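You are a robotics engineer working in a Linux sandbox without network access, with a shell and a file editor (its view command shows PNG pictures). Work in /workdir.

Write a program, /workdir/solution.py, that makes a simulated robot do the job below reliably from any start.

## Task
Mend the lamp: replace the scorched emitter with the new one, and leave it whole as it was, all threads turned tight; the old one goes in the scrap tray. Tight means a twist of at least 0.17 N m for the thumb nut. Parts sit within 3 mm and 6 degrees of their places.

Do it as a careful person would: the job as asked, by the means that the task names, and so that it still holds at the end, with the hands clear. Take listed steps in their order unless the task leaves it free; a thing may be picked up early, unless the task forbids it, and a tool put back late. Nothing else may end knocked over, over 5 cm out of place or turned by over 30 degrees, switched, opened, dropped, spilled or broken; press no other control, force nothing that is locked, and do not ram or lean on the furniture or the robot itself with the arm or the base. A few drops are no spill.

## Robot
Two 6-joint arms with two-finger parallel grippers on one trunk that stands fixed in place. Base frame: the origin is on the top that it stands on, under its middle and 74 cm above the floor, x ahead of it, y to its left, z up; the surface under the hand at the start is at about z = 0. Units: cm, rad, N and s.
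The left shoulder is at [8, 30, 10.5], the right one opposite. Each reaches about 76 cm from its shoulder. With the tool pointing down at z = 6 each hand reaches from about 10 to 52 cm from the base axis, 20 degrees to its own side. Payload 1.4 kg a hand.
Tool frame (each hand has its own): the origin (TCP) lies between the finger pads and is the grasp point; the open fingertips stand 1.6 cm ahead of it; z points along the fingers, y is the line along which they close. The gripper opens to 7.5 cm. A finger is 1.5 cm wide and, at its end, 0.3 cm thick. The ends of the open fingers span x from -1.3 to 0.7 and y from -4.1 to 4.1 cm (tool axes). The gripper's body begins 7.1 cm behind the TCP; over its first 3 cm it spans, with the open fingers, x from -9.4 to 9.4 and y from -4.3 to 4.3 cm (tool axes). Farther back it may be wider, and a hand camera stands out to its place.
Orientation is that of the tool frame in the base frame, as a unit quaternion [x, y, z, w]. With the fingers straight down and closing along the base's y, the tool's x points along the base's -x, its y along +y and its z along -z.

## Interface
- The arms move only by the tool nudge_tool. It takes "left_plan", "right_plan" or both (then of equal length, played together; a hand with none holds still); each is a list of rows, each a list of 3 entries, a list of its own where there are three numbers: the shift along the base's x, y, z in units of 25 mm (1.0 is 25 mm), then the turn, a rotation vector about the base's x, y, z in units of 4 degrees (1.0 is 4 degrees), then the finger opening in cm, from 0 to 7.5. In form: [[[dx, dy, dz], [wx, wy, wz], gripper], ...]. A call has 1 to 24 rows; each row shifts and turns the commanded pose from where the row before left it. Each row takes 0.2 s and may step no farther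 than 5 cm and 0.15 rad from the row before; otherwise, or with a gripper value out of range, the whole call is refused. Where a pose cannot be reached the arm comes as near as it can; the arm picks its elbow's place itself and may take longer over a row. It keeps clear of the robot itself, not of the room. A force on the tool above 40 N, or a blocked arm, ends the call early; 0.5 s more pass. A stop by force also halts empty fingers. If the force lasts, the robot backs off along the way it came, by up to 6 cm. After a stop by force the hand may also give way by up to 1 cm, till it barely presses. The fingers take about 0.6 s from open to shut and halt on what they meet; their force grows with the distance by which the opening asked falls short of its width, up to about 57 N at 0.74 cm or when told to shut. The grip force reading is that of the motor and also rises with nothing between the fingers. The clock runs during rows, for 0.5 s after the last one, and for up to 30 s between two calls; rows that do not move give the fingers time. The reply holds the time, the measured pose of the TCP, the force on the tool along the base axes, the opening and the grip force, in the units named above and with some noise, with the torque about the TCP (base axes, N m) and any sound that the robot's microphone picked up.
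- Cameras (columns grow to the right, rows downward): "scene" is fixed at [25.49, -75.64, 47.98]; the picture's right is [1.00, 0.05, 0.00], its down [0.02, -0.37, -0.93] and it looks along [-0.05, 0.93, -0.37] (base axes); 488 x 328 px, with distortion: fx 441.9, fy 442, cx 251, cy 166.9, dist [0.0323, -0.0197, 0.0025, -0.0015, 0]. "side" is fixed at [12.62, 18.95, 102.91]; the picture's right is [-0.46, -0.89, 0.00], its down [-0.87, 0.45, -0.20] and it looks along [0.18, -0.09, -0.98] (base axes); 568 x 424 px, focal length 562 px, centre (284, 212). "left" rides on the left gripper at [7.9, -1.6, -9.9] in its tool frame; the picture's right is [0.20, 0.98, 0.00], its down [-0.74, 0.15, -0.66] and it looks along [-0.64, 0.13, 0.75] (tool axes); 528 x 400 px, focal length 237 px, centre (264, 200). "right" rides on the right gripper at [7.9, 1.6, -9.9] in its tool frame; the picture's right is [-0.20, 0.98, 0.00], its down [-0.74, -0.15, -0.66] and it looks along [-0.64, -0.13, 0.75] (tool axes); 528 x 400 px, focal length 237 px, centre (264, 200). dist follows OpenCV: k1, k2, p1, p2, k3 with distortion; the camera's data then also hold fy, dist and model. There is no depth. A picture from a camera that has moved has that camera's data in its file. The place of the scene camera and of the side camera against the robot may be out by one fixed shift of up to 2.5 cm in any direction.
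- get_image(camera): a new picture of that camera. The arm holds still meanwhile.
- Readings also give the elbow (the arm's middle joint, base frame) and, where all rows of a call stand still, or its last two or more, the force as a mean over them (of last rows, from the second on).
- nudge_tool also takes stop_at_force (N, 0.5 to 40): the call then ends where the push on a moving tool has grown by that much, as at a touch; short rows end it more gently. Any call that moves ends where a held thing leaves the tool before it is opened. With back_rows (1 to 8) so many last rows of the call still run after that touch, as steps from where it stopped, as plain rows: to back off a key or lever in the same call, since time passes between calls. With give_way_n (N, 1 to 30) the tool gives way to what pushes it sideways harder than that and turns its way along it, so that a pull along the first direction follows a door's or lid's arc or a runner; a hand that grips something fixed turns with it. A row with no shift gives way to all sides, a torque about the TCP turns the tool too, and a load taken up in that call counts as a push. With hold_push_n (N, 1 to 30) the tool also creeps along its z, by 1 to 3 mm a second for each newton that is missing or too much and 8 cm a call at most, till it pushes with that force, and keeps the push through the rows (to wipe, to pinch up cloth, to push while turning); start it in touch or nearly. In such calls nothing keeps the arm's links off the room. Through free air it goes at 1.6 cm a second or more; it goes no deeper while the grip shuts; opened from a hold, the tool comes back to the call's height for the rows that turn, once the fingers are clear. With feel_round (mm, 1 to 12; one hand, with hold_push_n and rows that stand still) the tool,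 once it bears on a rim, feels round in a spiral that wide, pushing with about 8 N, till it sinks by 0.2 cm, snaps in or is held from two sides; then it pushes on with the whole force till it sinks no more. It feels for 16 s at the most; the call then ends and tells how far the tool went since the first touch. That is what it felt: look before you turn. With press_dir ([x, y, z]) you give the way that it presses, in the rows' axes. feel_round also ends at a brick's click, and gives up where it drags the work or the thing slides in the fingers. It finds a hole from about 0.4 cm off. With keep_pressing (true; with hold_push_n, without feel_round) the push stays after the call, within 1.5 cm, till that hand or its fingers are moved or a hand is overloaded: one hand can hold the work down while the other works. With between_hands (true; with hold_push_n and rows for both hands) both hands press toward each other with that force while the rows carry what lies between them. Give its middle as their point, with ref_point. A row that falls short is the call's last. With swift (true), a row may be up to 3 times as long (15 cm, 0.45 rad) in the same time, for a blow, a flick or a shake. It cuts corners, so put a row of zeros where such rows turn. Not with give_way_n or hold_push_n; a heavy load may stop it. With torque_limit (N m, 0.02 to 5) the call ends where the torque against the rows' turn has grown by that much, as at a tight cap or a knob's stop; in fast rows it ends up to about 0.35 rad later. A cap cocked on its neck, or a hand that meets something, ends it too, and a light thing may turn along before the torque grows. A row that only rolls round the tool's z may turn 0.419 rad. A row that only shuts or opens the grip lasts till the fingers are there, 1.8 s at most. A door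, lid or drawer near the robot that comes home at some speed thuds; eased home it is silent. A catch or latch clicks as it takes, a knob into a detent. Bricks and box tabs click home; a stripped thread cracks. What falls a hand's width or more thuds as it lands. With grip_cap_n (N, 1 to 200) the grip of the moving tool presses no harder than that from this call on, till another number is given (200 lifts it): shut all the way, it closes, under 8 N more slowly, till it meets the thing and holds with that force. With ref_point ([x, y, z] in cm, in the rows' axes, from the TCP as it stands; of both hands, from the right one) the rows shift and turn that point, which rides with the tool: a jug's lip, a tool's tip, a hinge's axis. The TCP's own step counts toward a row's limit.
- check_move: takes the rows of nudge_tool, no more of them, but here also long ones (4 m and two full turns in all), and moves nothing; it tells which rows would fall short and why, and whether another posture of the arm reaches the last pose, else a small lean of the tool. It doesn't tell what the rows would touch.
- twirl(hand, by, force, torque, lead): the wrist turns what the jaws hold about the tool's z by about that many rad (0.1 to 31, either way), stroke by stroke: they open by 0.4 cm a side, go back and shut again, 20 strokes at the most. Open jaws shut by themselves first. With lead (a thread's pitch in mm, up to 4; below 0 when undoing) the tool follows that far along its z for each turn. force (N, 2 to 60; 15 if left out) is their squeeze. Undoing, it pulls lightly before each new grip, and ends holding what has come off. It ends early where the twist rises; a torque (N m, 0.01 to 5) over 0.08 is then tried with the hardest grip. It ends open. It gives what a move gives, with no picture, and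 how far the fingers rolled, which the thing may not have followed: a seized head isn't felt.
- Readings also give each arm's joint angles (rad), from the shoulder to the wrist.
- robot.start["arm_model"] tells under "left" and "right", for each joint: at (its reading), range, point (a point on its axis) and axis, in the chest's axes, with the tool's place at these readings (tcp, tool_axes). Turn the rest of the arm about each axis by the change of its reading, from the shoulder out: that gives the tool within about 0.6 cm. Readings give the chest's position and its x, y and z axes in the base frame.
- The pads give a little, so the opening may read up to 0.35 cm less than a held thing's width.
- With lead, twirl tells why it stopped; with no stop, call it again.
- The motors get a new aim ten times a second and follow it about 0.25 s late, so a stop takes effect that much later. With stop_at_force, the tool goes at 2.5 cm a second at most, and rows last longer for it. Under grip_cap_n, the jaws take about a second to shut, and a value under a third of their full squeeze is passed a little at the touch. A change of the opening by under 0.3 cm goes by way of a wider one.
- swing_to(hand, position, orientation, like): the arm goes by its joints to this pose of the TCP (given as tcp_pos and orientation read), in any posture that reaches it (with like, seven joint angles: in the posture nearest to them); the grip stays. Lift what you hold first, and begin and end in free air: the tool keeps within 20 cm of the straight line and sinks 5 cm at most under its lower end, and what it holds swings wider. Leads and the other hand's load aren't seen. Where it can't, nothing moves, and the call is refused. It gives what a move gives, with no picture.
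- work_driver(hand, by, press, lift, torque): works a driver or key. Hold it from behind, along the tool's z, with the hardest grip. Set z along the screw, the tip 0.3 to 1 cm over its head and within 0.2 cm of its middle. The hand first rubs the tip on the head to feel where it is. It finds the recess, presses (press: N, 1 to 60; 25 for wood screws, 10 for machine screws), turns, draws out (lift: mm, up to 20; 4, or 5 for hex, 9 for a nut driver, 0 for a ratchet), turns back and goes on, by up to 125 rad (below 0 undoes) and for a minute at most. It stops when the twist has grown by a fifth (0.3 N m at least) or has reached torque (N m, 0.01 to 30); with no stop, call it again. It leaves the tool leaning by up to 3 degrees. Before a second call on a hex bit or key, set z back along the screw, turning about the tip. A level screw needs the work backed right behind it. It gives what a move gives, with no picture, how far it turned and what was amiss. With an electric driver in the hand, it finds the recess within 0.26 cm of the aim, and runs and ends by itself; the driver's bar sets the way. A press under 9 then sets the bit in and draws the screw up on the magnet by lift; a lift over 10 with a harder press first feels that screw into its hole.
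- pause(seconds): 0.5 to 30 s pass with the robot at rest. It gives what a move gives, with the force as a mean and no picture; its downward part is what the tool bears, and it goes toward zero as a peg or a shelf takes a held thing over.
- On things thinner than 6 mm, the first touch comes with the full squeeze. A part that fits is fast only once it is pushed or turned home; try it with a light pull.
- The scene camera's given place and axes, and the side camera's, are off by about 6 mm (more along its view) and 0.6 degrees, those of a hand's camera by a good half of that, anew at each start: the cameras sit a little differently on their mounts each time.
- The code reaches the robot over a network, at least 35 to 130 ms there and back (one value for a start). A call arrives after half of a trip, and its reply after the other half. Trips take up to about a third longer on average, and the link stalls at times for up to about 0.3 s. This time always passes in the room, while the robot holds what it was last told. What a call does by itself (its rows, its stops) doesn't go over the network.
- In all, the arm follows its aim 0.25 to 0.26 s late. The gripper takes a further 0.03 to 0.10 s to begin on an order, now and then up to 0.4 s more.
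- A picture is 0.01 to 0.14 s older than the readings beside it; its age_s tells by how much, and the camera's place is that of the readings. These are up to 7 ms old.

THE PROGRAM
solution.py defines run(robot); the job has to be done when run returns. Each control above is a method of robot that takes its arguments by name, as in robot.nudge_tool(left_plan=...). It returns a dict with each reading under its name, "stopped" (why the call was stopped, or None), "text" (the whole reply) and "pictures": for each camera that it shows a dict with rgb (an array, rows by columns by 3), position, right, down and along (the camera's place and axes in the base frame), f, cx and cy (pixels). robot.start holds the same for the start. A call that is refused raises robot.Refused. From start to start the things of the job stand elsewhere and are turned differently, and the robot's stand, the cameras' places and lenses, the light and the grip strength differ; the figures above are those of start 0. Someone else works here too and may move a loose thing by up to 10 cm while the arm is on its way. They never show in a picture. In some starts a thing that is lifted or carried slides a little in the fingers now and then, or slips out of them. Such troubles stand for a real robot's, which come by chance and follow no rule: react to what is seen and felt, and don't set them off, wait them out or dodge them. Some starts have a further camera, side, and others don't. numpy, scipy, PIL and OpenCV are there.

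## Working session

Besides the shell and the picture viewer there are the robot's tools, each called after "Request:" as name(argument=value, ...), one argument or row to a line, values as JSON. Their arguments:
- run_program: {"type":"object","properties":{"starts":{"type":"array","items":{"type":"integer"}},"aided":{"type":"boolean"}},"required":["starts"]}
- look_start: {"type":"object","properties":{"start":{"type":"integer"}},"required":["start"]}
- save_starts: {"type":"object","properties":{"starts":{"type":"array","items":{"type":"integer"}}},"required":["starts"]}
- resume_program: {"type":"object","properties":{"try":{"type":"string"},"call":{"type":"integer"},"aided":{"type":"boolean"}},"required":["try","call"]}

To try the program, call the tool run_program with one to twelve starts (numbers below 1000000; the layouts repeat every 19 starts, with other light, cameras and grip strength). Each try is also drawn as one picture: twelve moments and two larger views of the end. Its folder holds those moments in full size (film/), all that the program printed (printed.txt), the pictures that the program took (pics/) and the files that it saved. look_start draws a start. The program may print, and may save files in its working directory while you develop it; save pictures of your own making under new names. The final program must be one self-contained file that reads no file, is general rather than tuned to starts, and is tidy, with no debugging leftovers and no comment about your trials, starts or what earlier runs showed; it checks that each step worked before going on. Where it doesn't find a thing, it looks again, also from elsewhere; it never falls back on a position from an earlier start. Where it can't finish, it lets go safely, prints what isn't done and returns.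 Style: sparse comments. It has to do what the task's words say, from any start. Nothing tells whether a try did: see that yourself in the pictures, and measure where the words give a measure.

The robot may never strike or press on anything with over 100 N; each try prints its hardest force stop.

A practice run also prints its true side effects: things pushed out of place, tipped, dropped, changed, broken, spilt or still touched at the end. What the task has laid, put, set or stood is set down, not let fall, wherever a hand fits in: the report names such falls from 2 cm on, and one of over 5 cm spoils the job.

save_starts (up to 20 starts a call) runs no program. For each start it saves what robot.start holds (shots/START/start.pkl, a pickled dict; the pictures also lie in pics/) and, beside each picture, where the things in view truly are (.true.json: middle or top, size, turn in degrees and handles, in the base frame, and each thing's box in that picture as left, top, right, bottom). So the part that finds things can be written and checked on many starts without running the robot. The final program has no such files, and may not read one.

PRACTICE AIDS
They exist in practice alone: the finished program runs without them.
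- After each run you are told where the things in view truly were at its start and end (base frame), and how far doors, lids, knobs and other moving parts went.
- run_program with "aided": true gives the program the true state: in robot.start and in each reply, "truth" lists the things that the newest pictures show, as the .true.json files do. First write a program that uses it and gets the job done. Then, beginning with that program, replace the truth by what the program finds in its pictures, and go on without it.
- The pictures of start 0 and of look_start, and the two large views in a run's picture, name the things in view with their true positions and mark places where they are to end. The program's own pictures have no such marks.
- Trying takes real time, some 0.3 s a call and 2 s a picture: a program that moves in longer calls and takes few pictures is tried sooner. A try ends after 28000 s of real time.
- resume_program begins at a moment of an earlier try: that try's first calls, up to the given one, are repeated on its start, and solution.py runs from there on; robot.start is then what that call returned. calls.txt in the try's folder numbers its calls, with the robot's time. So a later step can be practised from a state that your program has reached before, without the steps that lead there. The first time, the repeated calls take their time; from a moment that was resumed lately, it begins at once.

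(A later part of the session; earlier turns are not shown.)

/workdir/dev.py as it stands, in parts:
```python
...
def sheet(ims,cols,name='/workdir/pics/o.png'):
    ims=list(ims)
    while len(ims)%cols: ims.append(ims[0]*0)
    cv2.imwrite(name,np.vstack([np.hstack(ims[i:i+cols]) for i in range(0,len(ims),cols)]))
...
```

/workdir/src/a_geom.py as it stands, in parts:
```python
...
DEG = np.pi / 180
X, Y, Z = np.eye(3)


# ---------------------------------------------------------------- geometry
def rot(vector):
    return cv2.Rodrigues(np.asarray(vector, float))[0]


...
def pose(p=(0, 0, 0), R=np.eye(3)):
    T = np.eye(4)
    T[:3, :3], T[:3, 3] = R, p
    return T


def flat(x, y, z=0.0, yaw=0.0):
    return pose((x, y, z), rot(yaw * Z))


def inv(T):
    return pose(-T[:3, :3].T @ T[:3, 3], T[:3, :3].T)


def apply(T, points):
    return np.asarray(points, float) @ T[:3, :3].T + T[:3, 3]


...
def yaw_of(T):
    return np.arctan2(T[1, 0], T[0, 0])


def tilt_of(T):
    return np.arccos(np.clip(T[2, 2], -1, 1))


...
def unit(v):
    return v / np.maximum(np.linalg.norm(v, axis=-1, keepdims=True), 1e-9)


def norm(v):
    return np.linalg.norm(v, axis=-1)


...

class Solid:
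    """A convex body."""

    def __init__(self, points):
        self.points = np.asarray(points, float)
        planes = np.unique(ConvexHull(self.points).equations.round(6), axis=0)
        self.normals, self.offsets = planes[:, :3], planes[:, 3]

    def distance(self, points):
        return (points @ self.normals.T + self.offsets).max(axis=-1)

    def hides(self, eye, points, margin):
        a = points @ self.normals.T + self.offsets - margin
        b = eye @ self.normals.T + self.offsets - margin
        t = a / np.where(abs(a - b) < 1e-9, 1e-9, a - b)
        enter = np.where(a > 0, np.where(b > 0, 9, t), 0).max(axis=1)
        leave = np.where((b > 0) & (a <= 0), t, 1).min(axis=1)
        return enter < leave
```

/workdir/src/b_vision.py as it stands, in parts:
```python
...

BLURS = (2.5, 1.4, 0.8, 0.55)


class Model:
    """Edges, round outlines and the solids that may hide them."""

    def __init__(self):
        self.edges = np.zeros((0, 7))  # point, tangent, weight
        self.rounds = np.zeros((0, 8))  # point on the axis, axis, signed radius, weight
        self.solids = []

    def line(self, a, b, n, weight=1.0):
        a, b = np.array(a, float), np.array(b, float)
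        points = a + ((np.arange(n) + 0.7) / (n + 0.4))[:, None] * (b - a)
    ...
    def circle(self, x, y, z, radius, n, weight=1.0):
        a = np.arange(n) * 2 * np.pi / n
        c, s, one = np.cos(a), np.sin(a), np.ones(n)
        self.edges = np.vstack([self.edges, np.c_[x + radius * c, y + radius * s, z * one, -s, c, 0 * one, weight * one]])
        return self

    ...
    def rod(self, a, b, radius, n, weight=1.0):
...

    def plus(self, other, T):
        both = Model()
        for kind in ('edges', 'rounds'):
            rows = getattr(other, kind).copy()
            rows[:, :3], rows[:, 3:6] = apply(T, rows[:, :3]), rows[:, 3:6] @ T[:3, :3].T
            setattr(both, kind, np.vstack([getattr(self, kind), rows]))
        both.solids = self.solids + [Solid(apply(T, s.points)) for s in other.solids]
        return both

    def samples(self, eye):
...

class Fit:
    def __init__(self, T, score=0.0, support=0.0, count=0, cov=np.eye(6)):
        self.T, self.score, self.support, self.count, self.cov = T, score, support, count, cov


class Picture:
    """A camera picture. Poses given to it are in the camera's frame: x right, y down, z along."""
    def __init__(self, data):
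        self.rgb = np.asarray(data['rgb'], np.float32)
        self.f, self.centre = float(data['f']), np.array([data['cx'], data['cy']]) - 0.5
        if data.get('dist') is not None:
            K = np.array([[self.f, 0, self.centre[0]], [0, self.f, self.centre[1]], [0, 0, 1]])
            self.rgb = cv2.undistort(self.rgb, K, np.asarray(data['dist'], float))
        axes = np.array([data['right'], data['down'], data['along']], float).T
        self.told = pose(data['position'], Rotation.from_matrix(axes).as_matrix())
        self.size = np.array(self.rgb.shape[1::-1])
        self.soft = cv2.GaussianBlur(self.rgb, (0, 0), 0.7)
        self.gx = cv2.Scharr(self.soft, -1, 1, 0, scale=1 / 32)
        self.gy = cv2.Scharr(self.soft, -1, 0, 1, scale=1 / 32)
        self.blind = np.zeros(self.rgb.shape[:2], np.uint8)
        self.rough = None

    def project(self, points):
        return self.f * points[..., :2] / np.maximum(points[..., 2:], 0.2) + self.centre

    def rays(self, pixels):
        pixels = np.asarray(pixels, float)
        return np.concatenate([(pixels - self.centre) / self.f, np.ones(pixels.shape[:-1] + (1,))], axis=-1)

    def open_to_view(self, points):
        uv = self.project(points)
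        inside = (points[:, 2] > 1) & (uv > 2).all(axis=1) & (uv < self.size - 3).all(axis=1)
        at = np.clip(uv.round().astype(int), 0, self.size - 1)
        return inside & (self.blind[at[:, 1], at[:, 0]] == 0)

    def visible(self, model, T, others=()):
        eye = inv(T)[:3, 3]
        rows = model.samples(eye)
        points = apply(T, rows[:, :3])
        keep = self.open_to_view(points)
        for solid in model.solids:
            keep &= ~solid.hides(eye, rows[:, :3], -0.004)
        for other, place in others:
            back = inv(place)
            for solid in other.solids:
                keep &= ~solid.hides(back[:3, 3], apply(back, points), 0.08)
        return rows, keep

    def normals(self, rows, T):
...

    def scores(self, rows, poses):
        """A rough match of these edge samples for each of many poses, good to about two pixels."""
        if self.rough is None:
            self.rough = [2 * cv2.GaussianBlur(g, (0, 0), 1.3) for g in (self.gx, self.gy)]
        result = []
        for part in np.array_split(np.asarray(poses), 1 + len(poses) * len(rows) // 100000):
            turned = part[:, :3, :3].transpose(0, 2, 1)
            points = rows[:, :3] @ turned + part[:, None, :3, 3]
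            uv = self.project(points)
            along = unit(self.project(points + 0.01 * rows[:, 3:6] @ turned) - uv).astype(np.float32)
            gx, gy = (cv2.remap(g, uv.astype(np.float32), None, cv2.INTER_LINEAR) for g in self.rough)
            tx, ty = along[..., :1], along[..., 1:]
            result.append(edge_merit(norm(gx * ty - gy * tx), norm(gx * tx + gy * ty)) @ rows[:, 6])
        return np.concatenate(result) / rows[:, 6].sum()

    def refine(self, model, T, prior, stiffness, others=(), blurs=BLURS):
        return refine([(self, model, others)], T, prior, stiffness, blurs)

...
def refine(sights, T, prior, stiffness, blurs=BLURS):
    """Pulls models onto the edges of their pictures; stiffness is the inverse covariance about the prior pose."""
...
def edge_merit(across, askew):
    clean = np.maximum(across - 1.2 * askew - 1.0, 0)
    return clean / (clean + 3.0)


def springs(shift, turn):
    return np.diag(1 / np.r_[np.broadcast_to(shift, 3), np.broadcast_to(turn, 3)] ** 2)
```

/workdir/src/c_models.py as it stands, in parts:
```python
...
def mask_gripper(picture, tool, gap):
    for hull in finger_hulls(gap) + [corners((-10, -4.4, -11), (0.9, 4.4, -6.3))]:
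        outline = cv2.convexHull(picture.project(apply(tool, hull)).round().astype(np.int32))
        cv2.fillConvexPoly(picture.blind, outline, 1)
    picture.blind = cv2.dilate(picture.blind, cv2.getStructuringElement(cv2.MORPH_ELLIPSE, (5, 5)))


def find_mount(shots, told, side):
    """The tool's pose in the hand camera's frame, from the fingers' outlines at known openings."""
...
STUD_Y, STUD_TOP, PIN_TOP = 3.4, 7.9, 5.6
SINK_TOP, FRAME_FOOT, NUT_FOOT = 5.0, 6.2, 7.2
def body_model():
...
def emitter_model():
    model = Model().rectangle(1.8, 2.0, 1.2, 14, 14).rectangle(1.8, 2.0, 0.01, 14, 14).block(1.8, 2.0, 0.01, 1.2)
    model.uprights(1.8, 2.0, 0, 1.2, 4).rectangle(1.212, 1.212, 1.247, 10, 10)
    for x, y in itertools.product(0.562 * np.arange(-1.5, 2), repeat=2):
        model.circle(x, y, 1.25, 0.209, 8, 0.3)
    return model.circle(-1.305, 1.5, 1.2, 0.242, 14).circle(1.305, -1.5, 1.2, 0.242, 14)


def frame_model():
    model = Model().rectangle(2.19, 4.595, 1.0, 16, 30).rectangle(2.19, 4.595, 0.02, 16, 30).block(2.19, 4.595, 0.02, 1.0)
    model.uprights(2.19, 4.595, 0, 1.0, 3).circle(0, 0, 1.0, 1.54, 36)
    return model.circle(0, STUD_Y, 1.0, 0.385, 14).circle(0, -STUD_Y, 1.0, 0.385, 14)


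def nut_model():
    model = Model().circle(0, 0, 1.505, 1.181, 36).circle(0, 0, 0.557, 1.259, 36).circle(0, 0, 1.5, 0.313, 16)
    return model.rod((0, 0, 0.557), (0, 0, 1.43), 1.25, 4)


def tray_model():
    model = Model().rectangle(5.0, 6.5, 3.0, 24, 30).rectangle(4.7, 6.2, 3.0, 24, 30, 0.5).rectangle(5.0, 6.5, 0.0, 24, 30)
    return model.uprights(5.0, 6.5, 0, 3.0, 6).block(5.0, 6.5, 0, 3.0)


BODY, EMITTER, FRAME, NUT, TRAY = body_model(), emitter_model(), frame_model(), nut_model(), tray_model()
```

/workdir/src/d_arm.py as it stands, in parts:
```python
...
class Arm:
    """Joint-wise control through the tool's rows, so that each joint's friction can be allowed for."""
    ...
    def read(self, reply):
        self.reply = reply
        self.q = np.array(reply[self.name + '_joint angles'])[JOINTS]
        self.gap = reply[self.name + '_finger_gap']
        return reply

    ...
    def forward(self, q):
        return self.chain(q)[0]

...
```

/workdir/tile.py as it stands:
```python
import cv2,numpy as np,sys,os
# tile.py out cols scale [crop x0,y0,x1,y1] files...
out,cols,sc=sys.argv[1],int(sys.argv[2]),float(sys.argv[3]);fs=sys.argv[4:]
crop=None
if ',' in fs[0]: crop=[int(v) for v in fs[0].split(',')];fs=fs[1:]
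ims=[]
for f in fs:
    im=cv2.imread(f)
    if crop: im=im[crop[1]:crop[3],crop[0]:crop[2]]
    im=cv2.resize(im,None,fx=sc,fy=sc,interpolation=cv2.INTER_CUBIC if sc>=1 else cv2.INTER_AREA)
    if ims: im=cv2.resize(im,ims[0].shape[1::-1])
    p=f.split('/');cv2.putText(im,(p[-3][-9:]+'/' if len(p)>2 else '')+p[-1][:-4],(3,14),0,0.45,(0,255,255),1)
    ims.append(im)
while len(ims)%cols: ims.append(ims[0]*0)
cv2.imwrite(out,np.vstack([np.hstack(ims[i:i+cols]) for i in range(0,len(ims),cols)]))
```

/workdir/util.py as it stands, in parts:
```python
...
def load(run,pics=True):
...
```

```bash
cd /workdir && cat runs/022_start100/out.txt | cut -c1-200; ls -l --time-style=full-iso runs/022_start*/log.pkl | awk '{print $7,$9}'; ls runs/022_start100/pics | tr '\n' ' '; python3 tile.py pics/o.png 4 0.75 runs/022_start{104,108}/pics/0{03,05,07,09}_left.png runs/022_start{104,108}/pics/0{13,15,17,19}_right.png
```

```text
left 0.0 [ 0.   -0.27  1.77  1.26  1.57 -0.  ] 0.27188999999999997 [29.73 29.93 19.73] ['time_s: 3.0']
left 0.55 [ 0.55 -0.24  1.77  1.26  1.57  0.01] 0.27388999999999997 [26.45 17.29 18.99] ['time_s: 5.1']
left 1.05 [ 1.05 -0.25  1.77  1.26  1.57 -0.  ] 0.27388999999999997 [17.81  9.27 19.2 ] ['time_s: 6.9']
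left 1.05 [ 0.7  -0.02  1.72  1.45  1.57 -0.01] 0.08189000000000002 [22.8  15.92 15.82] ['time_s: 9.2']
left [-0.45 -0.03  1.76  1.41  1.58  0.  ] 0.12389000000000006 [25.73 39.76 15.05] ['time_s: 12.1']
right 0.0 [ 0.   -0.27  1.77  1.26  1.57  0.01] 0.27188999999999997 [ 29.75 -29.98  19.68] ['time_s: 15.1']
right 0.55 [ 0.56 -0.24  1.77  1.26  1.56  0.  ] 0.27588999999999997 [ 26.38 -17.09  18.99] ['time_s: 17.1']
right 1.05 [ 1.05 -0.25  1.77  1.26  1.57 -0.  ] 0.27588999999999997 [17.82 -9.17 19.29] ['time_s: 19.0']
right 1.05 [ 0.69 -0.02  1.72  1.46  1.57  0.  ] 0.07989000000000002 [ 22.78 -16.01  15.8 ] ['time_s: 20.8']
right [-0.45 -0.04  1.76  1.41  1.59  0.  ] 0.12389000000000006 [ 25.59 -39.9   15.1 ] ['time_s: 23.7']
03:40:22.981867816 runs/022_start100/log.pkl
03:39:48.265519284 runs/022_start102/log.pkl
03:40:23.909517683 runs/022_start104/log.pkl
03:40:20.214723593 runs/022_start107/log.pkl
03:40:47.607530830 runs/022_start108/log.pkl
03:40:21.783106365 runs/022_start109/log.pkl
03:39:46.415204451 runs/022_start110/log.pkl
03:40:47.933516604 runs/022_start111/log.pkl
03:40:45.814876358 runs/022_start112/log.pkl
03:40:44.865516742 runs/022_start115/log.pkl
03:39:48.453519275 runs/022_start116/log.pkl
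03:39:47.167199430 runs/022_start117/log.pkl
000_left.json 000_left.png 000_right.json 000_right.png 000_scene.json 000_scene.png 000_side.json 000_side.png 003_left.json 003_left.png 006_left.json 006_left.png 008_left.json 008_left.png 010_left.json 010_left.png 015_right.json 015_right.png 017_right.json 017_right.png 020_right.json 020_right.png 022_right.json 022_right.png [ WARN:0@0.022] global loadsave.cpp:275 findDecoder imread_('runs/022_start104/pics/005_left.png'): can't open/read file: check file path/integrity
Traceback (most recent call last):
  File "/workdir/tile.py", line 10, in <module>
    im=cv2.resize(im,None,fx=sc,fy=sc,interpolation=cv2.INTER_CUBIC if sc>=1 else cv2.INTER_AREA)
cv2.error: OpenCV(4.12.0) /io/opencv/modules/imgproc/src/resize.cpp:4208: error: (-215:Assertion failed) !ssize.empty() in function 'resize'
```

View /workdir/pics/o.png

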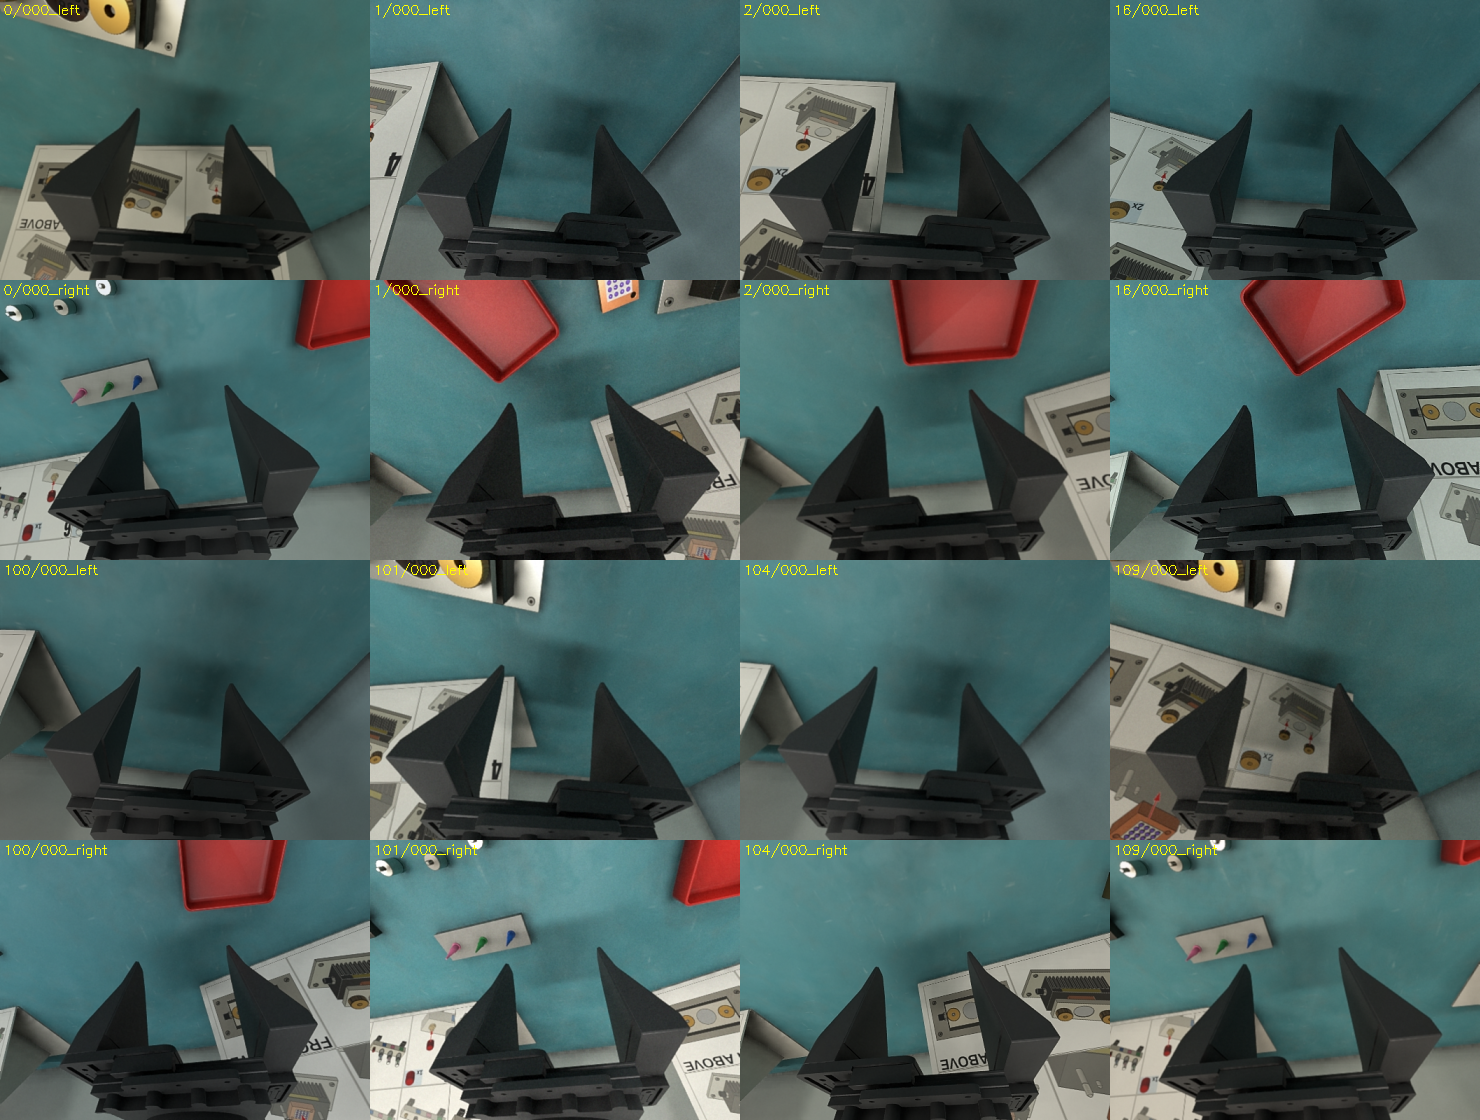

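```bash
cd /workdir && sed -i '2a if os.path.exists(sys.argv[1]): os.remove(sys.argv[1])' tile.py && echo "if os.path.exists('/workdir/pics/o.png'): os.remove('/workdir/pics/o.png')" >> dev.py; python3 tile.py pics/o.png 4 0.75 $(ls runs/022_start{104,108}/pics/*.png | grep -v 000_)
```

```text
(no output)
```

View /workdir/pics/o.png

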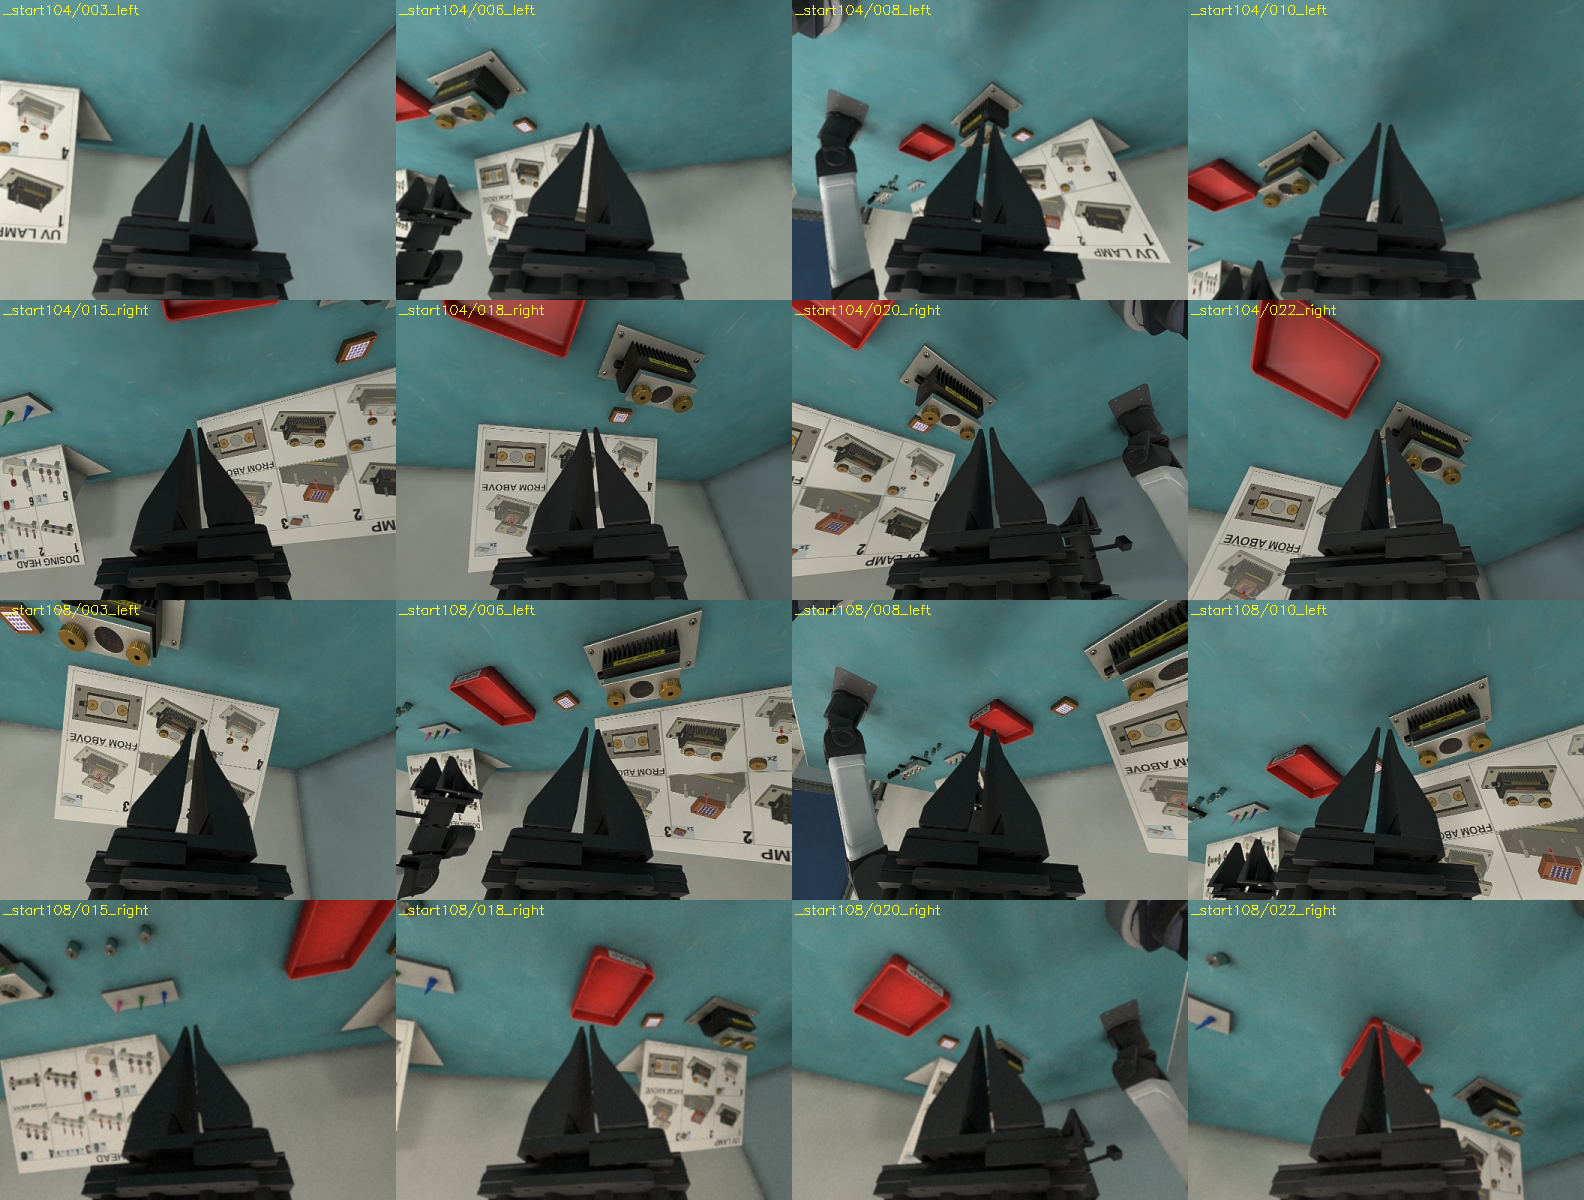

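```bash
cd /workdir && cat > z11.py <<'EOF'
from dev import *
import sys
def masks(rgb):
    r,g,b=np.log(cv2.GaussianBlur(rgb,(0,0),1.0)+6).transpose(2,0,1)
    u,v=r-g,b-g
    teal=(u<-.2)&(abs(v)<.3)&(g>np.log(45))
    mu,mv=np.median(u[teal]),np.median(v[teal])
    table=(u<min(-.17,.5*mu))&(abs(v-mv)<.17)&(g>np.log(40))
    red=(u>.45)&(v>-.35*u)
    warm=(u-v>.45)&(v<-.2)&(u>-.15)&~red
    violet=(v>.13)&(u>-.1)&(g>np.log(60))
    return table,red,warm,violet,mu,mv
ims=[]
for s in (100,102,104,107,108,109,110,111,112,115,116,117):
    L=load(f'runs/022_start{s}');ps=[list(o['pictures'].values())[0] for n,k,o in L if n=='get_image']
    left=s in(108,109,112)
    p=Picture(ps[1 if left else 5]);t,r,w,vi,mu,mv=masks(p.rgb);print(s,round(mu,2),round(mv,2))
    im=p.rgb.copy();im[t]=im[t]*.3+(0,90,0);im[r]=(255,0,0);im[w]=(255,200,0);im[vi]=(0,0,255)
    ims.append(cv2.resize(im[...,::-1].astype(np.uint8),None,fx=.75,fy=.75))
sheet(ims,4)
EOF
python3 z11.py
```

```text
100 -0.49 0.05
102 -0.45 0.01
104 -0.46 0.0
107 -0.42 -0.03
108 -0.42 -0.01
109 -0.41 -0.02
110 -0.44 0.0
111 -0.49 0.04
112 -0.41 -0.04
115 -0.44 -0.01
116 -0.47 -0.01
117 -0.5 0.06
```

View /workdir/pics/o.png

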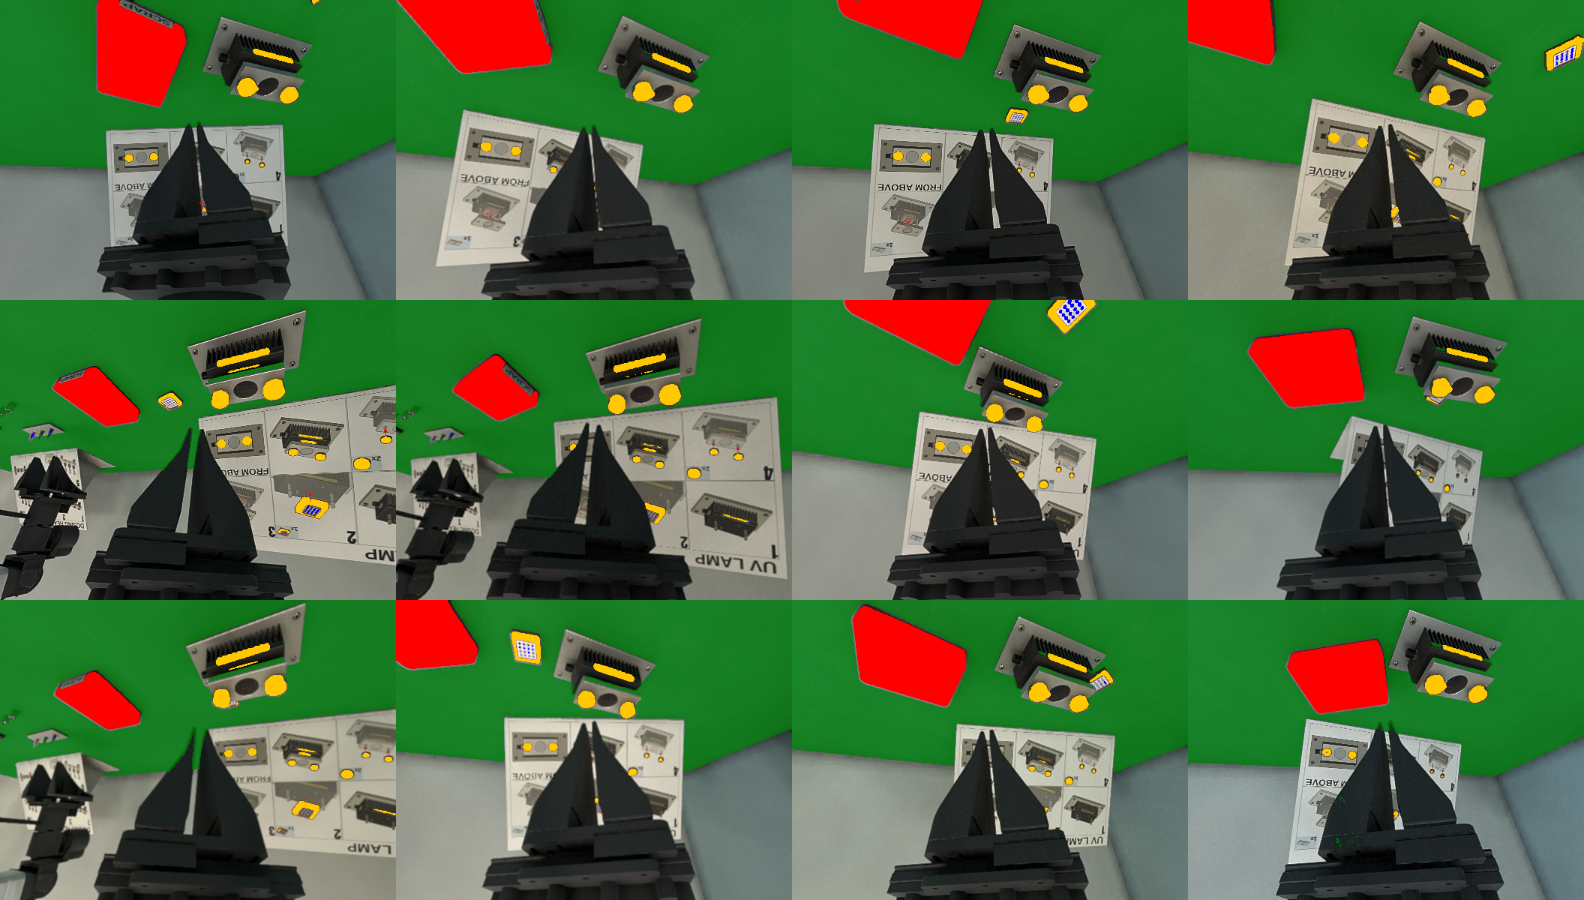

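```bash
cd /workdir && python3 - <<'EOF'
import re
p='src/a_geom.py';s=open(p).read()
s=s.replace('''        planes = np.unique(ConvexHull(self.points).equations.round(6), axis=0)
        self.normals, self.offsets = planes[:, :3], planes[:, 3]
''','''        hull = ConvexHull(self.points)
        planes = np.unique(hull.equations.round(6), axis=0)
        self.normals, self.offsets, self.faces = planes[:, :3], planes[:, 3], self.points[hull.simplices]

    def skin(self, spacing):
        """Points spread over the surface."""
        a, b, c = self.faces.transpose(1, 0, 2)
        area = np.cumsum(norm(np.cross(b - a, c - a)) / 2)
        which = np.searchsorted(area, np.arange(0, area[-1], spacing ** 2))
        return (self.faces[which] * RANDOM.dirichlet((1, 1, 1), len(which))[..., None]).sum(axis=1)
''')
s=s.replace("X, Y, Z = np.eye(3)\n","X, Y, Z = np.eye(3)\nRANDOM = np.random.default_rng(0)\n")
s=s.replace('''def flat(x''','''def poses(points, rotations):
    shape = np.broadcast_shapes(points.shape[:-1], rotations.shape[:-2])
    T = np.zeros(shape + (4, 4), np.float32)
    T[..., :3, :3], T[..., :3, 3], T[..., 3, 3] = rotations, points, 1
    return T.reshape(-1, 4, 4)


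def flat(x''')
s=s.replace('''class Solid:''','''def grid(xs, ys):
    return np.stack(np.meshgrid(xs, ys, 0.0, indexing='ij'), axis=-1).reshape(-1, 3)


class Solid:''')
open(p,'w').write(s)

p='src/b_vision.py';s=open(p).read()
s=s.replace('''    """Edges, round outlines and the solids that may hide them."""
''','''    """Edges, round outlines, coloured specks and the solids that may hide them."""
''')
s=s.replace('''        self.solids = []

    def line''','''        self.specks = np.zeros((0, 4))  # point, colour
        self.solids, self.aspects = [], {}

    @property
    def outline(self):
        return np.vstack([solid.points for solid in self.solids])

    @property
    def middle(self):
        return (self.outline.min(axis=0) + self.outline.max(axis=0)) / 2

    @property
    def radius(self):
        return norm(self.outline - self.middle).max()

    def line''')
s=s.replace('''    def plus(self, other, T):''','''    def painted(self, colour_at):
        twin = Model().plus(self, pose())
        points = np.vstack([solid.skin(self.radius / 8) for solid in self.solids])
        colours = np.broadcast_to(colour_at(*points.T), len(points))
        twin.specks = np.c_[points, colours][colours != CLEAR]
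        return twin

    def plus(self, other, T):''')
s=s.replace('''        both.solids = self''','''        both.specks = np.vstack([self.specks, np.c_[apply(T, other.specks[:, :3]), other.specks[:, 3]]])
        both.solids = self''')
s=s.replace('''

class Fit:''','''
    def hides(self, eye, points, margin=-0.004):
        return np.any([np.zeros(len(points), bool)] + [solid.hides(eye, points, margin) for solid in self.solids], axis=0)

    def aspect(self, key):
        """Some of the edges and specks that show toward one of the DIRECTIONS."""
        if key not in self.aspects:
            eye = self.middle + 20 * DIRECTIONS[key]
            shown = [rows[~self.hides(eye, rows[:, :3])].astype(np.float32) for rows in (self.samples(eye), self.specks)]
            weight = np.cumsum(shown[0][:, 6])
            self.aspects[key] = (shown[0][np.searchsorted(weight, np.linspace(0, weight[-1], 80, endpoint=False))],
                                 shown[1][np.linspace(0, len(shown[1]) - 1, 48).astype(int)])
        return self.aspects[key]

    def shown(self, places):
        """Edges and specks for each of many poses in a camera's frame."""
        eyes = -(places[:, None, :3, 3] @ places[:, :3, :3])[:, 0] - self.middle
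        keys, which = np.unique((eyes @ DIRECTIONS.T).argmax(axis=1), return_inverse=True)
        return [np.array(rows)[which] for rows in zip(*map(self.aspect, keys))]


class Fit:''')
s=s.replace('''        keep = self.open_to_view(points)
        for solid in model.solids:
            keep &= ~solid.hides(eye, rows[:, :3], -0.004)
        for other, place in others:
            back = inv(place)
            for solid in other.solids:
                keep &= ~solid.hides(back[:3, 3], apply(back, points), 0.08)
        return rows, keep
''','''        return rows, self.open_to_view(points, others) & ~model.hides(eye, rows[:, :3])
''')
s=s.replace('''    def open_to_view(self, points):''','''    def open_to_view(self, points, others=()):''')
s=s.replace('''        at = np.clip(uv.round().astype(int), 0, self.size - 1)
        return inside & (self.blind[at[:, 1], at[:, 0]] == 0)
''','''        for other, place in others:
            back = inv(place)
            inside &= ~other.hides(back[:3, 3], apply(back, points), 0.08)
        return inside & (self.blind[self.pixels(points)] == 0)
''')
s=s.replace('''    def rays(self''','''    def pixels(self, points):
        at = np.clip(self.project(points) + 0.5, 0, self.size - 1).astype(int)
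        return at[..., 1], at[..., 0]

    def rays(self''')
a=s.index('    def scores(');b=s.index('    def refine(self')
s=s[:a]+'''    def scores(self, rows, places):
        """A rough match of edge samples for each of many poses, good to about two pixels."""
        turned = places[:, :3, :3].transpose(0, 2, 1)
        points = rows[..., :3] @ turned + places[:, None, :3, 3]
        uv = self.project(points)
        along = unit(self.project(points + 0.01 * rows[..., 3:6] @ turned) - uv).astype(np.float32)
        gx, gy = (cv2.remap(g, uv.astype(np.float32), None, cv2.INTER_LINEAR) for g in self.rough)
        tx, ty = along[..., :1], along[..., 1:]
        return edge_merit(norm(gx * ty - gy * tx), norm(gx * tx + gy * ty)).mean(axis=1)

'''+s[b:]
s=s.replace("        self.rough = None\n","        self.rough = [2 * cv2.GaussianBlur(g, (0, 0), 1.3) for g in (self.gx, self.gy)]\n")
s=s.replace("BLURS = (2.5, 1.4, 0.8, 0.55)\n","""BLURS = (2.5, 1.4, 0.8, 0.55)
TABLE, OPAQUE, RED, WARM, GREY, PALE, DARK, CLEAR = range(8)
DIRECTIONS = unit(np.array([p for p in itertools.product(range(-3, 4), repeat=3) if np.abs(p).max() == 3], np.float32))
""")
open(p,'w').write(s)

p='src/c_models.py';s=open(p).read()
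s=s.replace('''    return model.rod((0, 0, 0.557), (0, 0, 1.43), 1.25, 4)
''','''    model.circle(0, 0, 0, 0.6, 24).circle(0, 0, 0, 0.313, 16).rod((0, 0, 0), (0, 0, 0.557), 0.6, 2)
    return model.rod((0, 0, 0.557), (0, 0, 1.43), 1.25, 4)
''')
s=s[:s.index('BODY, EMITTER, FRAME')]+'''def on_chip(x, y, z):
    return (z > 1.19) & (abs(x) < 1.21) & (abs(y) < 1.21)


BODY = body_model().painted(lambda x, y, z: OPAQUE)
NEW_EMITTER = emitter_model().painted(lambda x, y, z: np.where(on_chip(x, y, z), PALE, WARM))
OLD_EMITTER = emitter_model().painted(lambda x, y, z: np.where(on_chip(x, y, z), DARK, WARM))
FRAME = frame_model().painted(lambda x, y, z: np.where(np.hypot(x, y) < 1.6, CLEAR, GREY))
NUT = nut_model().painted(lambda x, y, z: np.where(np.hypot(x, y) < 0.35, CLEAR, WARM))
TRAY = tray_model().painted(lambda x, y, z: RED)
LAMP = BODY.plus(FRAME, flat(0, 0, FRAME_FOOT)).plus(NUT, flat(0, STUD_Y, NUT_FOOT)).plus(NUT, flat(0, -STUD_Y, NUT_FOOT))
'''
open(p,'w').write(s)
EOF
cat > src/c_view.py <<'EOF'


# ---------------------------------------------------------------- finding things in a hand camera's picture

def colour_masks(rgb):
    r, g, b = np.log(cv2.GaussianBlur(rgb, (0, 0), 1.0) + 6).transpose(2, 0, 1)
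    u, v, light = r - g, b - g, np.exp(g)
    teal = (u < -0.2) & (abs(v) < 0.3) & (light > 45)
    table_u, table_v = (np.median(np.r_[c[teal], usual]) for c, usual in ((u, -0.45), (v, 0.0)))
    table = (u < min(-0.17, table_u / 2)) & (abs(v - table_v) < 0.17) & (light > 40)
    red = (u > 0.45) & (v > -0.35 * u)
    warm = (u - v > 0.3) & (v < -0.15) & (u > -0.2) & ~red
    grey = ~table & ~red & ~warm & (light > 45)
    return np.array([table, ~table, red, warm, grey, grey & (light > 90), ~table & ~red & (light < 110)])


class View(Picture):
    """A hand camera's picture, taken at the joint readings q. world is the base's pose in the camera's frame."""

    def __init__(self, data, mount, gap, q, tool):
        super().__init__(data)
        self.q, self.world = q, mount @ inv(tool)
        mask_gripper(self, mount, gap)
        self.blind[[0, -1]] = self.blind[:, [0, -1]] = 1
        self.colours = colour_masks(self.rgb) & (self.blind == 0)
        for gradient in self.rough:
            gradient[self.blind > 0] = 0

    def likeness(self, model, T, others=()):
        """The share of the model's open specks that have their colour, and the share of its near side that is open."""
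        specks = model.specks[~model.hides(inv(T)[:3, 3], model.specks[:, :3])]
        points = apply(T, specks[:, :3])
        keep = self.open_to_view(points, others)
        return self.colours[(specks[keep, 3].astype(int),) + self.pixels(points[keep])].sum() / max(keep.sum(), 1), keep.mean()

    def rate(self, model, places, edges=True):
        ratings = []
        for part in np.array_split(places, 1 + len(places) // 2000):
            rows, specks = model.shown(part)
            at = self.pixels(specks[..., :3] @ part[:, :3, :3].transpose(0, 2, 1) + part[:, None, :3, 3])
            rating = self.colours[(specks[..., 3].astype(int),) + at].mean(axis=1) + 0.6 * self.blind[at].mean(axis=1)
            ratings.append(rating + self.scores(rows, part) if edges else rating)
        return np.concatenate(ratings)

    def climb(self, model, middles, free, count=192):
        """From many guesses at the pose of the model's middle in the base frame to its few best poses in the camera's."""
        def placed(guesses):
            return (self.world @ guesses @ pose(-model.middle)).astype(np.float32)
        middles = middles[np.argsort(-self.rate(model, placed(middles), edges=False))[:40 * count]]
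        # Neighbours of a better guess come later, so that several places stay in the running.
        crowd, ranks = {}, []
        for i, cell in enumerate(np.c_[middles[:, :3, 3] / model.radius, middles[:, 2, 2]].round()):
            crowd[tuple(cell)] = crowd.get(tuple(cell), 0) + 1
            ranks.append((i + 50) * crowd[tuple(cell)])
        middles = middles[np.argsort(ranks)[:count]]
        spread = np.r_[[0.25 + 0.05 * model.radius] * 3, [0.16] * 3] * free
        for _ in range(8):
            n = len(middles)
            nudges = RANDOM.normal(size=(n, 8 + 12 * count // n, 6)) * spread
            nudges[:, 0] = 0
            turns = Rotation.from_rotvec(nudges[..., 3:].reshape(-1, 3)).as_matrix().reshape(n, -1, 3, 3)
            young = poses(middles[:, None, :3, 3] + nudges[..., :3], turns @ middles[:, None, :3, :3])
            ratings = self.rate(model, placed(young)).reshape(n, -1)
            middles = young.reshape(n, -1, 4, 4)[np.arange(n), ratings.argmax(axis=1)]
            middles, spread = middles[np.argsort(-ratings.max(axis=1))[:max(8, int(0.6 * n))]], 0.75 * spread
        return [pose(T[:3, 3], Rotation.from_matrix(T[:3, :3]).as_matrix()) for T in placed(middles)]


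def lying(model, ground, ups, turns=24):
    """Poses of the model's middle for all these points of the ground, upward axes and turns."""
    guesses = []
    for up in ups:
        tipped = Rotation.align_vectors([Z, X], [up, np.roll(up, 1)])[0].as_matrix()
        turned = np.array([rot(2 * np.pi * k / turns * Z) @ tipped for k in range(turns)])
        guesses.append(poses(ground[:, None] + ((model.middle - model.outline) @ up).max() * Z, turned))
    return np.concatenate(guesses)
EOF
cat >> dev.py <<'EOF'
class Fake:
    def __init__(s,start): s.start=start
def views(run,hands=None):
    L=load(run);st=L[0][2];A={};out=[];last=st
    for i,(n,k,o) in enumerate(L):
        if n=='get_image':
            h=k['camera']
            if h not in('left','right') or (hands and h not in hands): continue
            if h not in A:
                a=A[h]=Arm(Fake(st),h);a.mount=find_mount([(Picture(st['pictures'][h]),a.gap)],a.mount,a.side).T
            a=A[h];a.read(last);out.append((i,a,lambda d=o['pictures'][h],a=a,g=a.gap,q=a.q:View(d,a.mount,g,q,a.forward(q+a.bias))))
        elif 'left_joint angles' in o: last=o
    return out
EOF
cat > z11.py <<'EOF'
from dev import *
import time
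ims=[]
for s in (100,102,104,107,108,109,110,111,112,115,116,117):
  V=views(f'runs/022_start{s}');o=''
  for j in (1,4,5):
    i,a,mk=V[j];v=mk();t=time.time()
    g=grid(np.arange(5,60,1.),np.arange(-60,60,1.));g=g[norm(g[:,:2]-a.foot)<52];g=g[v.open_to_view(apply(v.world,g+5*Z))]
    C=v.climb(LAMP,lying(LAMP,g,[Z]),np.array([1,1,1,.3,.3,1]))
    f=max((v.refine(LAMP,T,T,springs(1,.1)) for T in C),key=lambda f:f.score);W=inv(v.world)@f.T
    o+=f' | {W[:3,3].round(1)} {yaw_of(W)/DEG:.0f} {tilt_of(W)/DEG:.1f} s{f.support:.2f} c{v.likeness(LAMP,f.T)[0]:.2f} {time.time()-t:.1f}s'
  print(s,o)
EOF
python3 z11.py
```

```text
100  | [28.1 -6.2  0.6] -3 1.4 s0.68 c0.90 1.3s | [55.2 -4.8 -0.8] 160 8.3 s0.25 c0.58 0.7s | [28.3 -5.   0.1] 5 0.9 s0.69 c0.87 0.7s
102  | [28.9 -5.1 -0.5] -2 2.1 s0.58 c0.89 0.8s | [ 53.2 -26.6  -1. ] -171 7.8 s0.22 c0.64 0.8s | [28.7 -5.   0.3] -1 1.6 s0.64 c0.87 0.9s
104  | [29.3 -6.7  1.2] 1 2.3 s0.60 c0.85 0.8s | [57.  -9.  -2.7] 91 5.4 s0.29 c0.74 0.9s | [29.  -5.1  0.2] 2 1.5 s0.72 c0.90 0.9s
107  | [28.3 -5.9  0. ] -3 1.2 s0.61 c0.89 1.0s | [ 51.6 -14.7  -1.9] -177 16.9 s0.32 c0.66 1.0s | [29.2 -4.5  0.8] -3 2.4 s0.68 c0.89 1.1s
108  | [33.1 20.7 -0.8] -1 3.7 s0.76 c0.89 1.0s | [ 57.9 -41.6  -0.4] -109 9.0 s0.22 c0.36 1.0s | [ 58.3 -46.5  -0.4] 64 6.5 s0.34 c0.84 1.0s
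109  | [34.2 20.5  0. ] -1 2.3 s0.69 c0.89 0.8s | [46.6  3.6  1.6] 123 16.5 s0.33 c0.62 0.9s | [49.9  9.3 -1.7] -9 6.9 s0.24 c0.65 1.0s
110  | [ 33.5 -10.9   0.5] 1 2.1 s0.65 c0.88 0.9s | [35.1 -9.1  1.5] -2 4.0 s0.71 c0.91 0.9s | [33.3 -9.1  0.4] -3 4.4 s0.70 c0.92 1.1s
111  | [27.6 -5.  -0.6] 0 4.0 s0.67 c0.87 0.8s | [44.  -2.1  4.2] 130 7.0 s0.18 c0.82 1.0s | [28.3 -4.7  0.4] 6 1.9 s0.69 c0.84 1.0s
112  | [32.5 20.4 -1. ] 1 4.2 s0.65 c0.88 0.8s | [ 58.1 -41.5   4. ] 56 6.2 s0.27 c0.80 0.9s | [ 53.9 -43.5   2.9] 65 4.3 s0.28 c0.85 0.9s
115  | [ 35.1 -10.6   0.6] 2 1.5 s0.56 c0.82 0.8s | [ 33.5 -10.   -0. ] 179 2.8 s0.62 c0.92 0.7s | [ 33.1 -11.   -0.7] -1 2.8 s0.63 c0.91 1.2s
116  | [28.  -4.7 -0.7] -1 2.1 s0.67 c0.93 1.1s | [54.  -8.2 -2.5] -70 8.4 s0.31 c0.36 1.0s | [27.8 -5.4 -0.1] 1 2.8 s0.68 c0.89 0.9s
117  | [29.3 -5.6  0.4] 2 1.3 s0.64 c0.91 0.9s | [ 53.1 -21.   -1.8] -88 4.8 s0.29 c0.41 0.8s | [28.4 -5.6 -0.1] 3 0.5 s0.72 c0.85 0.7s
```

```bash
cd /workdir && grep lag runs/020_start106/out.txt | cut -c1-120 | awk 'NR%2==0' | tail -22; echo; sed -n '/^def run/,$p' runs/021_start106/solution.py | tail -14 | cut -c1-220; cut -c1-130 runs/021_start106/out.txt | awk 'NR%3==0' | head -40
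```

```text
lag 0.043 1157.0 1.09 [0.29, 0.4, 0.12] [(6.7, -90.0, 0), (7.9, -100.0, 0), (8.0, -3.0, 0)] []
lag 0.041 1159.5 0.93 [0.33, 0.29, 0.1] [(6.7, -90.0, 0), (7.9, -100.0, 0), (8.0, -12.0, 0)] []
lag 0.036 1162.0 0.77 [0.15, 0.08, 0.11] [(6.7, -90.0, 0), (7.9, -100.0, 0), (8.0, -22.0, 0)] []
lag 0.040 1164.5 0.61 [0.29, 0.33, 0.11] [(6.7, -90.0, 0), (7.9, -100.0, 0), (8.0, -30.0, 0)] []
lag 0.041 1167.0 0.45 [0.21, 0.34, 0.12] [(6.7, -90.0, 0), (7.9, -100.0, 0), (8.0, -40.0, 0)] []
lag 0.035 1169.5 0.29 [0.09, -0.04, 0.08] [(6.7, -90.0, 0), (7.9, -100.0, 0), (8.0, -49.0, 0)] []
lag 0.036 1171.9 0.13 [0.12, 0.22, 0.15] [(6.7, -90.0, 0), (7.9, -100.0, 0), (8.0, -58.0, 0)] []
lag 0.035 1174.4 -0.03 [-0.06, -0.28, 0.11] [(6.7, -90.0, 0), (7.9, -100.0, 0), (8.0, -68.0, 0)] []
lag 0.035 1177.0 -0.19 [0.0, -0.18, 0.19] [(6.7, -90.0, 0), (7.9, -100.0, 0), (8.0, -77.0, 0)] []
lag 0.037 1179.5 -0.35 [0.04, 0.06, 0.21] [(6.7, -90.0, 0), (7.9, -100.0, 0), (8.0, -86.0, 0)] []
lag 0.037 1182.0 -0.51 [0.06, -0.02, 0.18] [(6.7, -90.0, 0), (7.9, -100.0, 0), (8.0, -95.0, 0)] []
lag 0.039 1184.5 -0.67 [-0.16, -0.03, 0.21] [(6.7, -90.0, 0), (7.9, -100.0, 0), (8.0, -104.0, 0)] []
lag 0.045 1187.0 -0.83 [-0.03, -0.2, 0.26] [(6.7, -90.0, 0), (7.9, -100.0, 0), (7.9, -113.0, 0)] []
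lag 0.050 1189.5 -0.99 [-0.01, -0.26, 0.28] [(6.7, -90.0, 0), (7.9, -100.0, 0), (7.9, -122.0, 0)] []
lag 0.055 1192.0 -1.15 [-0.03, -0.25, 0.32] [(6.7, -90.0, 0), (7.9, -100.0, 0), (7.9, -130.0, 0)] []
lag 0.064 1194.7 -1.31 [-0.1, -0.02, 0.37] [(6.7, -90.0, 0), (7.9, -100.0, 0), (7.9, -139.0, 0)] []
lag 0.079 1197.1 -1.47 [-0.06, -0.17, 0.55] [(6.7, -90.0, 0), (7.9, -100.0, 0), (7.9, -147.0, 0)] []

        nonlocal h
        h+=d;q=a.solve(S@flat(0,0,0,h)@R,a.q);a.send([q,q,q]);lag=(a.q[5]-q[5])
        P(f'{h:.2f} lag {lag:.3f}',a.reply[n+'_torque'][2],[(t['centre'][2],t['yaw'],t['tilt']) for t in a.reply['truth'] if t['name'] in('thumb nut','window frame')],extra(a.reply)[1:])
    def to(y):
        a.send([a.q]);a.move(raised(a.tool(),2.5),W@downward((0,y,11.2),0),opening=3.6);V=servo(a,M,W,downward((-.1,y,11.2),0),.1)
        a.move(V@downward((-.1,y,9.05),0),pace=1);a.fingers(1.4);return V
    start(-3.4)
    for k in range(8): go(-.06)
    W=to(3.4);start(3.4);P('nut0')
    for k in range(18): go(-.06)
    W=to(-3.4);start(-3.4);P('nut1')
    for k in range(8): go(-.06)
    a.send([a.q]);start(-3.4)
    for k in range(14): go(.07)
-0.06 lag 0.050 0.29 [(6.7, -90.0, 0), (7.9, -100.0, 0), (7.9, -147.0, 0)] []
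-0.24 lag 0.082 0.7 [(6.7, -90.0, 0), (7.9, -100.0, 0), (7.9, -155.0, 0)] []
-0.42 lag 0.092 0.73 [(6.7, -90.0, 0), (7.9, -100.0, 0), (7.9, -161.0, 0)] []
 servo [0.02 0.02 0.12] [-0.24 -0.74 -0.31] 0.75
-0.12 lag 0.079 0.63 [(6.7, -90.0, 0), (7.9, -100.0, 0), (7.9, -161.0, 0)] []
-0.30 lag 0.073 0.6 [(6.7, -90.0, 0), (7.9, -102.0, 0), (7.9, -161.0, 0)] []
-0.48 lag 0.042 0.33 [(6.7, -90.0, 0), (7.9, -103.0, 0), (7.9, -161.0, 0)] []
-0.66 lag 0.080 0.67 [(6.7, -90.0, 0), (7.9, -103.0, 0), (7.9, -161.0, 0)] []
-0.84 lag 0.078 0.59 [(6.7, -90.0, 0), (7.9, -105.0, 0), (7.9, -161.0, 0)] []
-1.02 lag 0.055 0.42 [(6.7, -90.0, 0), (7.9, -105.0, 0), (7.9, -161.0, 0)] []
 servo [ 0.14  0.41 -0.1 ] [0.08 0.25 0.82] 0.71
-0.06 lag 0.048 0.33 [(6.7, -90.0, 0), (7.9, -105.0, 0), (7.9, -161.0, 0)] []
-0.24 lag 0.076 0.61 [(6.7, -90.0, 0), (7.9, -105.0, 0), (7.9, -163.0, 0)] []
-0.42 lag 0.056 0.46 [(6.7, -90.0, 0), (7.9, -105.0, 0), (7.9, -164.0, 0)] []
0.14 lag -0.095 -0.65 [(6.7, -90.0, 0), (7.9, -105.0, 0), (7.9, -163.0, 0)] []
0.35 lag -0.073 -0.54 [(6.7, -90.0, 0), (7.9, -105.0, 0), (7.9, -150.0, 0)] []
0.56 lag -0.058 -0.34 [(6.7, -90.0, 0), (7.9, -105.0, 0), (7.9, -137.0, 0)] []
0.77 lag -0.045 -0.27 [(6.7, -90.0, 0), (7.9, -105.0, 0), (7.9, -124.0, 0)] []
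0.98 lag -0.037 -0.2 [(6.7, -90.0, 0), (7.9, -105.0, 0), (7.9, -112.0, 0)] []
```

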